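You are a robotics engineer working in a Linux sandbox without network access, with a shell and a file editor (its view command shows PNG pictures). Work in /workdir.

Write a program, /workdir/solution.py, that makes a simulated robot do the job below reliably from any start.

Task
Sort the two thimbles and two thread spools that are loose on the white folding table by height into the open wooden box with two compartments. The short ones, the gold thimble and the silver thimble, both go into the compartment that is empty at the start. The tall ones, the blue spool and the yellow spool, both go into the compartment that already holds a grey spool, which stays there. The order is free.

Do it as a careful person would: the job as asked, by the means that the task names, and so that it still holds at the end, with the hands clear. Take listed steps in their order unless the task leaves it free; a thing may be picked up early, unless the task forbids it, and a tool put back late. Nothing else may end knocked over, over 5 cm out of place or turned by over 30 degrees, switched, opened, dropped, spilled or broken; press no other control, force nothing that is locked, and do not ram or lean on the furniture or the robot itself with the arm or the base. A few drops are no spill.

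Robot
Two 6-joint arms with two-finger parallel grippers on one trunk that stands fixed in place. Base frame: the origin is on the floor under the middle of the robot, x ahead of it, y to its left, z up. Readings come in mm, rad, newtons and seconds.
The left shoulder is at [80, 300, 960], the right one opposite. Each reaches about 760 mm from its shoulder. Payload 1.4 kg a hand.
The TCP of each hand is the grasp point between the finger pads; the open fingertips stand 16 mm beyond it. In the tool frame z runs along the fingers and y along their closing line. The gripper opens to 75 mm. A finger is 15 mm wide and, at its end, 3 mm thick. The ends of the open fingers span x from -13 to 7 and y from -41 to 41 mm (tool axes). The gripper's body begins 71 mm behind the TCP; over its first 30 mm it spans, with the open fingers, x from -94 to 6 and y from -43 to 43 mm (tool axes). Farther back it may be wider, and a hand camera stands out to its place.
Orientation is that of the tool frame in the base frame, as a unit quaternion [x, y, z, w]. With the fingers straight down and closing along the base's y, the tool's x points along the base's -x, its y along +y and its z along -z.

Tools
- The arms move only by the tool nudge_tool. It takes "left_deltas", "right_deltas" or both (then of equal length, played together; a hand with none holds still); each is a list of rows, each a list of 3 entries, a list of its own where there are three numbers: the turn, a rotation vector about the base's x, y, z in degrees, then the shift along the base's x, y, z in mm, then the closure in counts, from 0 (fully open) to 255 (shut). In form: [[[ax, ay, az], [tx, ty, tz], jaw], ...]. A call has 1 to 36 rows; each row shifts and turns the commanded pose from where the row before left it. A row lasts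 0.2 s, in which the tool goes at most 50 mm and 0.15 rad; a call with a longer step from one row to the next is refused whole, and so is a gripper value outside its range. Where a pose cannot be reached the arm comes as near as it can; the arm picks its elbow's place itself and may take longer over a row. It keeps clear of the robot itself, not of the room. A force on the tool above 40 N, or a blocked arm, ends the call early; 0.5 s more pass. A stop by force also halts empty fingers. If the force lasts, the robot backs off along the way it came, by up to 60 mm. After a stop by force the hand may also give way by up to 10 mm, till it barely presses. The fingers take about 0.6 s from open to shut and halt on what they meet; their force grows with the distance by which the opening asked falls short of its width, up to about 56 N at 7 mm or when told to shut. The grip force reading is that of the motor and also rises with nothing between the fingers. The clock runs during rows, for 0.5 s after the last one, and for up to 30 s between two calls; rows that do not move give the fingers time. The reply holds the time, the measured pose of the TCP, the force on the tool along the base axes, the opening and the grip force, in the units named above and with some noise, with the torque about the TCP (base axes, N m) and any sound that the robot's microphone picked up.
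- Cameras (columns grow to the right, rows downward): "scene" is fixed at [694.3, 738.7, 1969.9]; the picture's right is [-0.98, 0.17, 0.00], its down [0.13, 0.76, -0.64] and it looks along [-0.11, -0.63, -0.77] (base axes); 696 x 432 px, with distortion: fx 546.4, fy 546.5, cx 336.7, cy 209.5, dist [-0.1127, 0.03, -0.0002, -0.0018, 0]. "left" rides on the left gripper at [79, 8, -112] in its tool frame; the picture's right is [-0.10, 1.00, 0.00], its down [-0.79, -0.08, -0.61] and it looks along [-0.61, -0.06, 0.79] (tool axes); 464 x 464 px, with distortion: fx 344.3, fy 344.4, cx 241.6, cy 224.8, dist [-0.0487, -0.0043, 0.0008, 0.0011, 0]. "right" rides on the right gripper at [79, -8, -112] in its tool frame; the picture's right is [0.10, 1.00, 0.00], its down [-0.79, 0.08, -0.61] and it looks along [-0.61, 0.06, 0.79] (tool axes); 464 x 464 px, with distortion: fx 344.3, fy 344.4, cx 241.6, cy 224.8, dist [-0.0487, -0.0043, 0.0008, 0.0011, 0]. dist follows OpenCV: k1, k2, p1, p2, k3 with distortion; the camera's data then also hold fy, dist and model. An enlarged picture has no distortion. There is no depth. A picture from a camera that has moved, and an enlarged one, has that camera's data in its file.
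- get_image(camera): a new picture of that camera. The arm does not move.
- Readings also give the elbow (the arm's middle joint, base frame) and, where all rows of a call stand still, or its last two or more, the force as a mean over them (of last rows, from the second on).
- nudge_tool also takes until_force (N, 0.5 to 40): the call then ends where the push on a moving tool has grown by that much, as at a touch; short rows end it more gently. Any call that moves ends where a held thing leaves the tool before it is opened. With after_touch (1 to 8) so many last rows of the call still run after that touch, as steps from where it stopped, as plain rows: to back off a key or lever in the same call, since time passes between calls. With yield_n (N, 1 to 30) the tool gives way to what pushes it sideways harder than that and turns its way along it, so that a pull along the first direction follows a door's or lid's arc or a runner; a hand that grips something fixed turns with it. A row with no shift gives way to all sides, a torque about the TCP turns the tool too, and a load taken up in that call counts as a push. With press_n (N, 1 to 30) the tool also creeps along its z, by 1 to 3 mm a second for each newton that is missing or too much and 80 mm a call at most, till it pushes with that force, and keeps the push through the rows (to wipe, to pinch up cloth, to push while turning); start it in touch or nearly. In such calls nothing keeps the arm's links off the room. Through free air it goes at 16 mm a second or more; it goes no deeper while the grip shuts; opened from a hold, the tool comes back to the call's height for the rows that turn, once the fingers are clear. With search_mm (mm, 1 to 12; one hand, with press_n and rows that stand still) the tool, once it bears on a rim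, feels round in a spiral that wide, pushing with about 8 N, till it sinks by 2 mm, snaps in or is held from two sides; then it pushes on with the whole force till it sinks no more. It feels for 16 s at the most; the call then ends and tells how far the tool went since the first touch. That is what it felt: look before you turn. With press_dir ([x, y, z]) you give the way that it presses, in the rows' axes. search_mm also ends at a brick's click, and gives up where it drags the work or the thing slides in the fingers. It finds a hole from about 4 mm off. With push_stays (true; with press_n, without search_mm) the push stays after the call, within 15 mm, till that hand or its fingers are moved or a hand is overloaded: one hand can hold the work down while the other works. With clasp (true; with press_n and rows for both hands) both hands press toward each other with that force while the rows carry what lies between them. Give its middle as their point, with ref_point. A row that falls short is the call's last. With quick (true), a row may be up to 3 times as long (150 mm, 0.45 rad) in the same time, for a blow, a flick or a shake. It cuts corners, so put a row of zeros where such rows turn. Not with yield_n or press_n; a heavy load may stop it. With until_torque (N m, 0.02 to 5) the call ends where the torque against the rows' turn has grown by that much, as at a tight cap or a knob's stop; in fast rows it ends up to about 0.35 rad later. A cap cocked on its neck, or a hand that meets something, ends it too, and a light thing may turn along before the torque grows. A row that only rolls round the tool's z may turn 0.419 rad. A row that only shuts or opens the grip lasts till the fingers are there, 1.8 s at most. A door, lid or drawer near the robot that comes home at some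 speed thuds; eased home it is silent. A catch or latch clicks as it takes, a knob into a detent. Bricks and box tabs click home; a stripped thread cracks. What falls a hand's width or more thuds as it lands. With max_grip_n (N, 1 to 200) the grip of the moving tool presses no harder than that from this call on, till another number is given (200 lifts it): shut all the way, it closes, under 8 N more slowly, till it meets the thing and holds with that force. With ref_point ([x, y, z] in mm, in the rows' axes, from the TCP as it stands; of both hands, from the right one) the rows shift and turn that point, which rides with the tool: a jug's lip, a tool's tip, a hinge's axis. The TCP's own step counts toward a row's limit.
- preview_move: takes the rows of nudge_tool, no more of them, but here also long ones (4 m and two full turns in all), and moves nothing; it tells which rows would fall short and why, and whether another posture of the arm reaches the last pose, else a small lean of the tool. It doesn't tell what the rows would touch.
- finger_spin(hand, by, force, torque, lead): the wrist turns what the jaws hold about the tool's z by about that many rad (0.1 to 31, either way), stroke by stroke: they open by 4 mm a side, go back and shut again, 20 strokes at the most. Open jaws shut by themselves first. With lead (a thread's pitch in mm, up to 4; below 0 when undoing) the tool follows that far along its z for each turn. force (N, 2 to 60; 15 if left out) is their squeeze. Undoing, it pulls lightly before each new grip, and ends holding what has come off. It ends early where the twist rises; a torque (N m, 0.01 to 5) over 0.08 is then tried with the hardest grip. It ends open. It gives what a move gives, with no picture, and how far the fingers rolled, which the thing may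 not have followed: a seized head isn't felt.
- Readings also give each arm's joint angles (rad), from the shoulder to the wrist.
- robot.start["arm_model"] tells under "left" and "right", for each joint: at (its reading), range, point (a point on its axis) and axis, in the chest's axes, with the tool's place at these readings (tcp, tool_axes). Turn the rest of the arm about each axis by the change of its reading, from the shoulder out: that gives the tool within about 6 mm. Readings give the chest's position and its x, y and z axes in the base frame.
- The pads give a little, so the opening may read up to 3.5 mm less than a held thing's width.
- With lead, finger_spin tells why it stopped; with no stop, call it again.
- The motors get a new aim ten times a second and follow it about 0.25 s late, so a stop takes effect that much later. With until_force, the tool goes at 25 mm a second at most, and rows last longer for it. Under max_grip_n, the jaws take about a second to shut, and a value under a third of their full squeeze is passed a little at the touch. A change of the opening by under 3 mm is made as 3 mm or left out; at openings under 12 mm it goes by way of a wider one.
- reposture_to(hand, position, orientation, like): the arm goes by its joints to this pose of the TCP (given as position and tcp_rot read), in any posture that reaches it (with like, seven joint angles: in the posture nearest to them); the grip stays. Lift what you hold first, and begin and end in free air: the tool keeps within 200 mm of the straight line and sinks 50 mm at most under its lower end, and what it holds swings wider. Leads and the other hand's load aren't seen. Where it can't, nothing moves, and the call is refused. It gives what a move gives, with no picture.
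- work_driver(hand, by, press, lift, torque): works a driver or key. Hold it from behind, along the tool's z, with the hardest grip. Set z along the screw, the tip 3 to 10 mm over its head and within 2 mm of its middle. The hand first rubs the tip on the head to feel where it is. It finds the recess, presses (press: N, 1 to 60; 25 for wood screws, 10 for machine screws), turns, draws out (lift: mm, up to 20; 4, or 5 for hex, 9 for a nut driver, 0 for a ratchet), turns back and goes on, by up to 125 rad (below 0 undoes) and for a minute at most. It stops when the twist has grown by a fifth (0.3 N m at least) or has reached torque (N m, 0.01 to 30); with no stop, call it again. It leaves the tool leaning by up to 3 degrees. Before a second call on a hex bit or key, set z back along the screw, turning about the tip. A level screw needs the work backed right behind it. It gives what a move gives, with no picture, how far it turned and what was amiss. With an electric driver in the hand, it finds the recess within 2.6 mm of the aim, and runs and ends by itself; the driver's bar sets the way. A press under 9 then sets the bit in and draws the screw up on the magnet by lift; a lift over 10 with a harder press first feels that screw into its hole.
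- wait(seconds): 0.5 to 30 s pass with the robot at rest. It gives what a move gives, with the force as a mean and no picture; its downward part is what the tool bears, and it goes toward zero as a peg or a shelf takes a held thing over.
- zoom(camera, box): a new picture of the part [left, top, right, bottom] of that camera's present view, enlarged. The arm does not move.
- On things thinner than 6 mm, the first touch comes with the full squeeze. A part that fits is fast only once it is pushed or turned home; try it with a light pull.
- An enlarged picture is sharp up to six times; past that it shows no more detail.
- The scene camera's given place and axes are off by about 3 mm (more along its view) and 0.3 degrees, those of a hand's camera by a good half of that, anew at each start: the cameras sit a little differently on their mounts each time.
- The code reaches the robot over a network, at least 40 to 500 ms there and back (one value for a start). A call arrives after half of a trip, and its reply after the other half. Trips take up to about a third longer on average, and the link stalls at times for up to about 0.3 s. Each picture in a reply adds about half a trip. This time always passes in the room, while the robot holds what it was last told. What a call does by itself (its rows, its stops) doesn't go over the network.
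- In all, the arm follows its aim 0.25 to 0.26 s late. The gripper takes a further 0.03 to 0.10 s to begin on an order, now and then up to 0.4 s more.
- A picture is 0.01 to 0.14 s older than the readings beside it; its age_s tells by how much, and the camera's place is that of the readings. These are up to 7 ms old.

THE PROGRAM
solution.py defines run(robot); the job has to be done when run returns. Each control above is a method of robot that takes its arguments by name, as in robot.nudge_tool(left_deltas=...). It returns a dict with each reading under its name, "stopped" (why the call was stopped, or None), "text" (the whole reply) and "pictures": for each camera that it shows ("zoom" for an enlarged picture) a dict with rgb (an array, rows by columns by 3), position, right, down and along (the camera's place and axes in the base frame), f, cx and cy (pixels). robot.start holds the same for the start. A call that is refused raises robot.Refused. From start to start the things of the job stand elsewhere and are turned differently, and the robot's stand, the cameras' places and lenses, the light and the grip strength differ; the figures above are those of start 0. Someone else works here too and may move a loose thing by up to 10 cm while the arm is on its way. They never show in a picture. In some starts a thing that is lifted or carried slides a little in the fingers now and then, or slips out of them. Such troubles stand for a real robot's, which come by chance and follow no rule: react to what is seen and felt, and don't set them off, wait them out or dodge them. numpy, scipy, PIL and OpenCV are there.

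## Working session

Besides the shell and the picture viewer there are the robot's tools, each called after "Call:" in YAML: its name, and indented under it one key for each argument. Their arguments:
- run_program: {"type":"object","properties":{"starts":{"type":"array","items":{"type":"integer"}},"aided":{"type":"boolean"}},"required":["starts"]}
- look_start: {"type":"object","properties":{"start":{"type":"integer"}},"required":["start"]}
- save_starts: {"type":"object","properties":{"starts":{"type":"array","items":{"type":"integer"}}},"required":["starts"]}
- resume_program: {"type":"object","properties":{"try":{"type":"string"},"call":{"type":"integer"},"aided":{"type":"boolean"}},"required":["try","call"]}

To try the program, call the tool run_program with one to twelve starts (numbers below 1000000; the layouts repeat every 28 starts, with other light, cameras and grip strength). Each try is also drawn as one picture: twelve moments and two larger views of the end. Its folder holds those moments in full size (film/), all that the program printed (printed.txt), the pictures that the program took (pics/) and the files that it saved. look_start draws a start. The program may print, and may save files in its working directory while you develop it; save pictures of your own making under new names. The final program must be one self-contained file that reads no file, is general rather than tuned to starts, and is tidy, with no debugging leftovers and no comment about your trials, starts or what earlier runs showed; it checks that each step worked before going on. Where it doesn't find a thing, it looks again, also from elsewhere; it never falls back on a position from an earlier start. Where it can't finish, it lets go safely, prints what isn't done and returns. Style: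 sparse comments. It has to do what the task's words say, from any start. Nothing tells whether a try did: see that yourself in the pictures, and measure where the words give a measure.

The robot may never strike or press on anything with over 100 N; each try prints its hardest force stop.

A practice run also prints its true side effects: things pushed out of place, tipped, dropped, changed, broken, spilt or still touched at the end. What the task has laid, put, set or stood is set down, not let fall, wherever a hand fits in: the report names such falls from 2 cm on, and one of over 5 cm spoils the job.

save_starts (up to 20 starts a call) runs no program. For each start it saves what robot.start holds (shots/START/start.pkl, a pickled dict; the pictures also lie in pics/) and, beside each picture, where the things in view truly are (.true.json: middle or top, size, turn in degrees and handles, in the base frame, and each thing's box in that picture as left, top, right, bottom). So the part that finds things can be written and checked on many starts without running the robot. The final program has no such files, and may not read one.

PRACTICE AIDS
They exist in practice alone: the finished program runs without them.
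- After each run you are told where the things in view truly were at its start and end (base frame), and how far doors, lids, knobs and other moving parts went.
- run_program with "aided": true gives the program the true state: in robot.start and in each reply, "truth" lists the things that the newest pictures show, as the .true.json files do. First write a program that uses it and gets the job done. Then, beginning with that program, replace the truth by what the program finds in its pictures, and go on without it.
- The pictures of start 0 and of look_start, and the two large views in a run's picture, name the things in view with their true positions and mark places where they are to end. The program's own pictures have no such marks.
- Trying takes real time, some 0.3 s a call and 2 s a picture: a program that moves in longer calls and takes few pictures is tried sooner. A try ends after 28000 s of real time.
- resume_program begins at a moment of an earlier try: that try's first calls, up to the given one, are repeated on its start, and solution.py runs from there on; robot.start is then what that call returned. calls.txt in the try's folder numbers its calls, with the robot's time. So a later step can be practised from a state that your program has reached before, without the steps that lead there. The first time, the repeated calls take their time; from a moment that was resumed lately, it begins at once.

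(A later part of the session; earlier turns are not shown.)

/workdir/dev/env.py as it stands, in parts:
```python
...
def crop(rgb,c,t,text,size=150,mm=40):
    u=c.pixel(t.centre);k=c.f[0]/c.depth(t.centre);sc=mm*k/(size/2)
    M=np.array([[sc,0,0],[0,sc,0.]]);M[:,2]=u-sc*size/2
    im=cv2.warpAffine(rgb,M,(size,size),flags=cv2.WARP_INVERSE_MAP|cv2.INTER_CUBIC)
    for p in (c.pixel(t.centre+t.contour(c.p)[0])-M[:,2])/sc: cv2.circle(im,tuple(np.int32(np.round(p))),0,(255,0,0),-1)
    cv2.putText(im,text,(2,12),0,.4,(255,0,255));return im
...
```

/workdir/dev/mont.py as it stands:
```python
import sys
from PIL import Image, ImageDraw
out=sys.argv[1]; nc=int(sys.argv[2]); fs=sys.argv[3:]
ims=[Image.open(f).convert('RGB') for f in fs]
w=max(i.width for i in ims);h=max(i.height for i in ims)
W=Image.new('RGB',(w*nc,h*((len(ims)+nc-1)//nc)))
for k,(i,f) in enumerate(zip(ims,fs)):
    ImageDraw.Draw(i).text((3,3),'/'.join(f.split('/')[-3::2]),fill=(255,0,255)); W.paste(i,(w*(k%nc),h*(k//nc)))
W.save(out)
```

View /workdir/dev/m0.png

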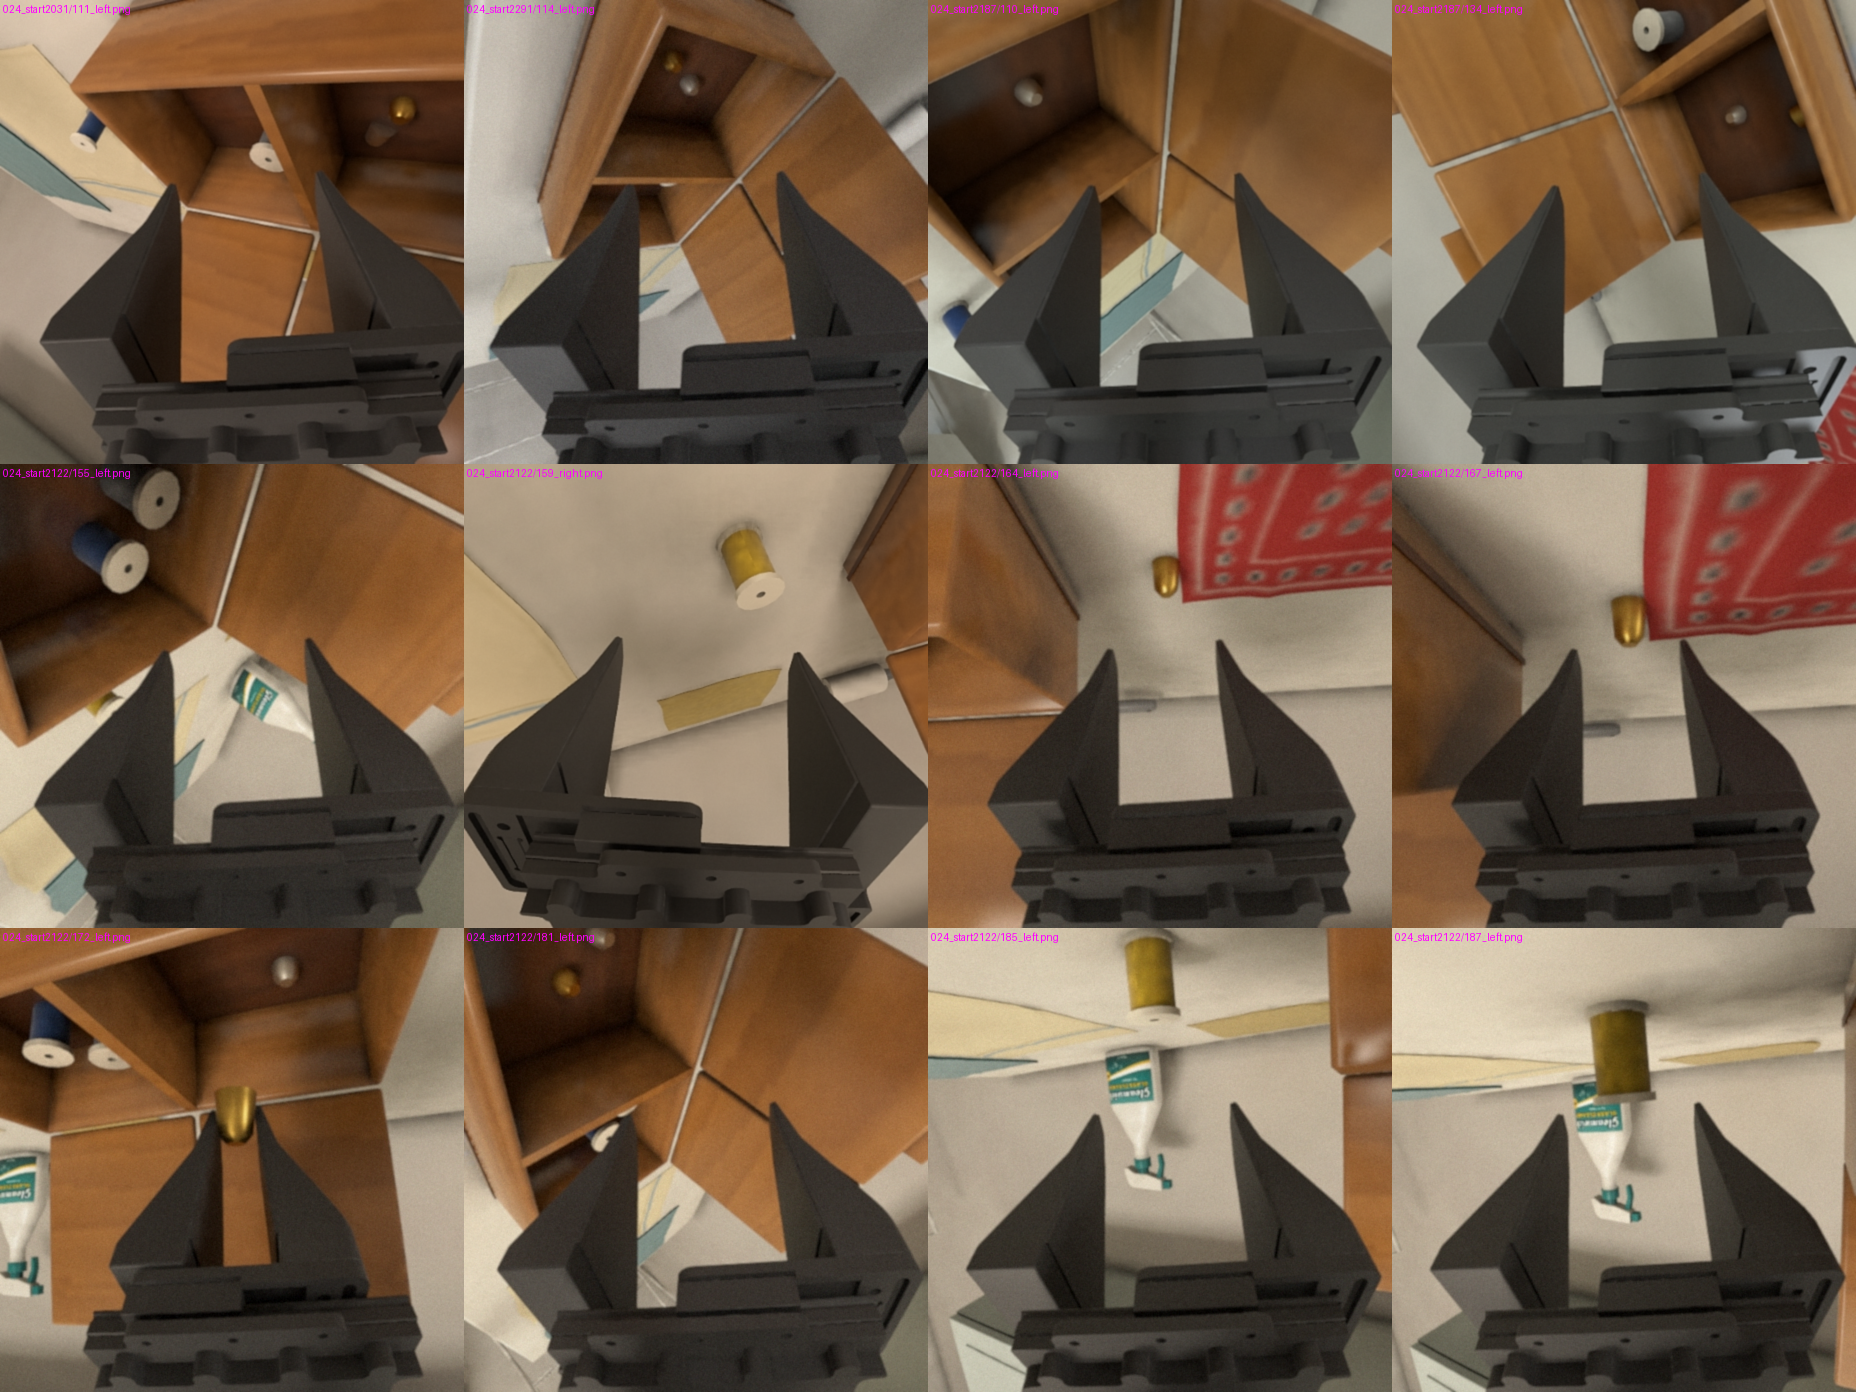

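```bash
cd /workdir/dev; R=../runs/024_start; python -c "
from PIL import Image
im=Image.open('../runs/024_start2031/pics/111_left.png').convert('RGB').crop((330,60,446,176)).resize((464,464),Image.BICUBIC).point(lambda v:min(255,int(v*1.7))); im.save('c1.png')
im=Image.open('../runs/024_start2031/pics/090_left.png').convert('RGB'); im.save('c2.png')"; python mont.py m0.png 4 ./c1.png ./c2.png ${R}2122/pics/036_left.png ${R}2122/pics/054_left.png ${R}2122/pics/056_left.png ${R}2122/pics/065_left.png ${R}2122/pics/074_left.png ${R}2122/pics/080_right.png
```

```text
(no output)
```

View /workdir/dev/m0.png

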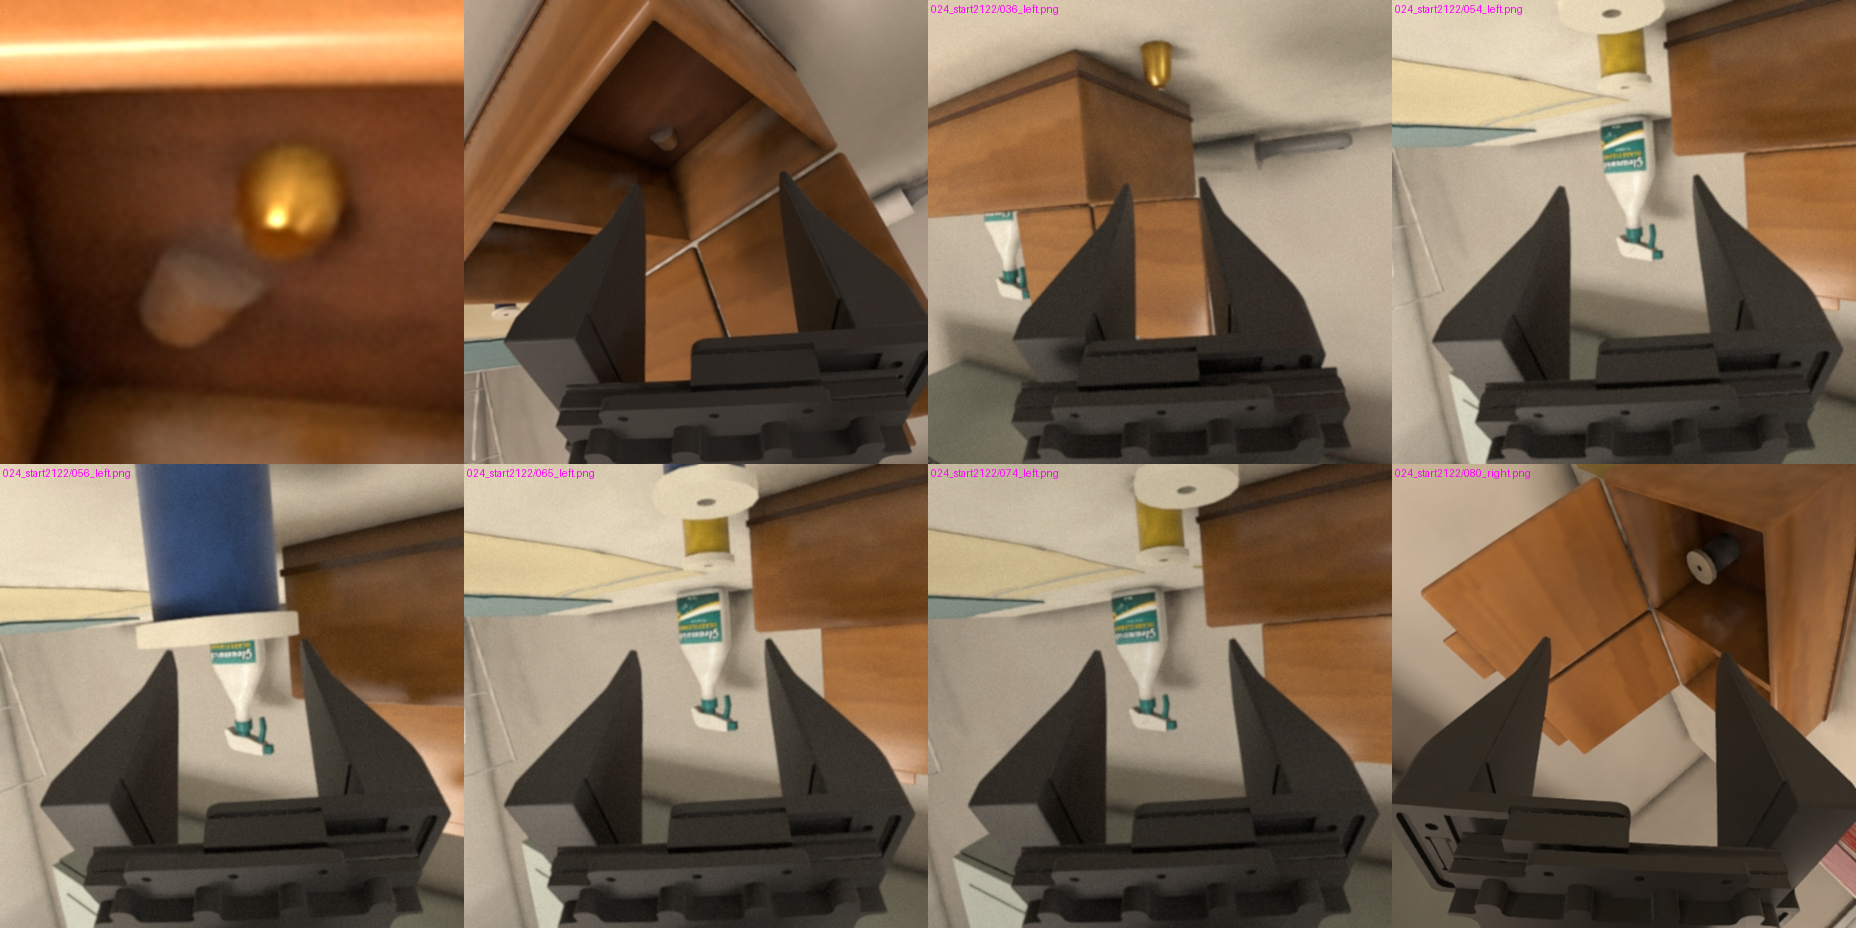

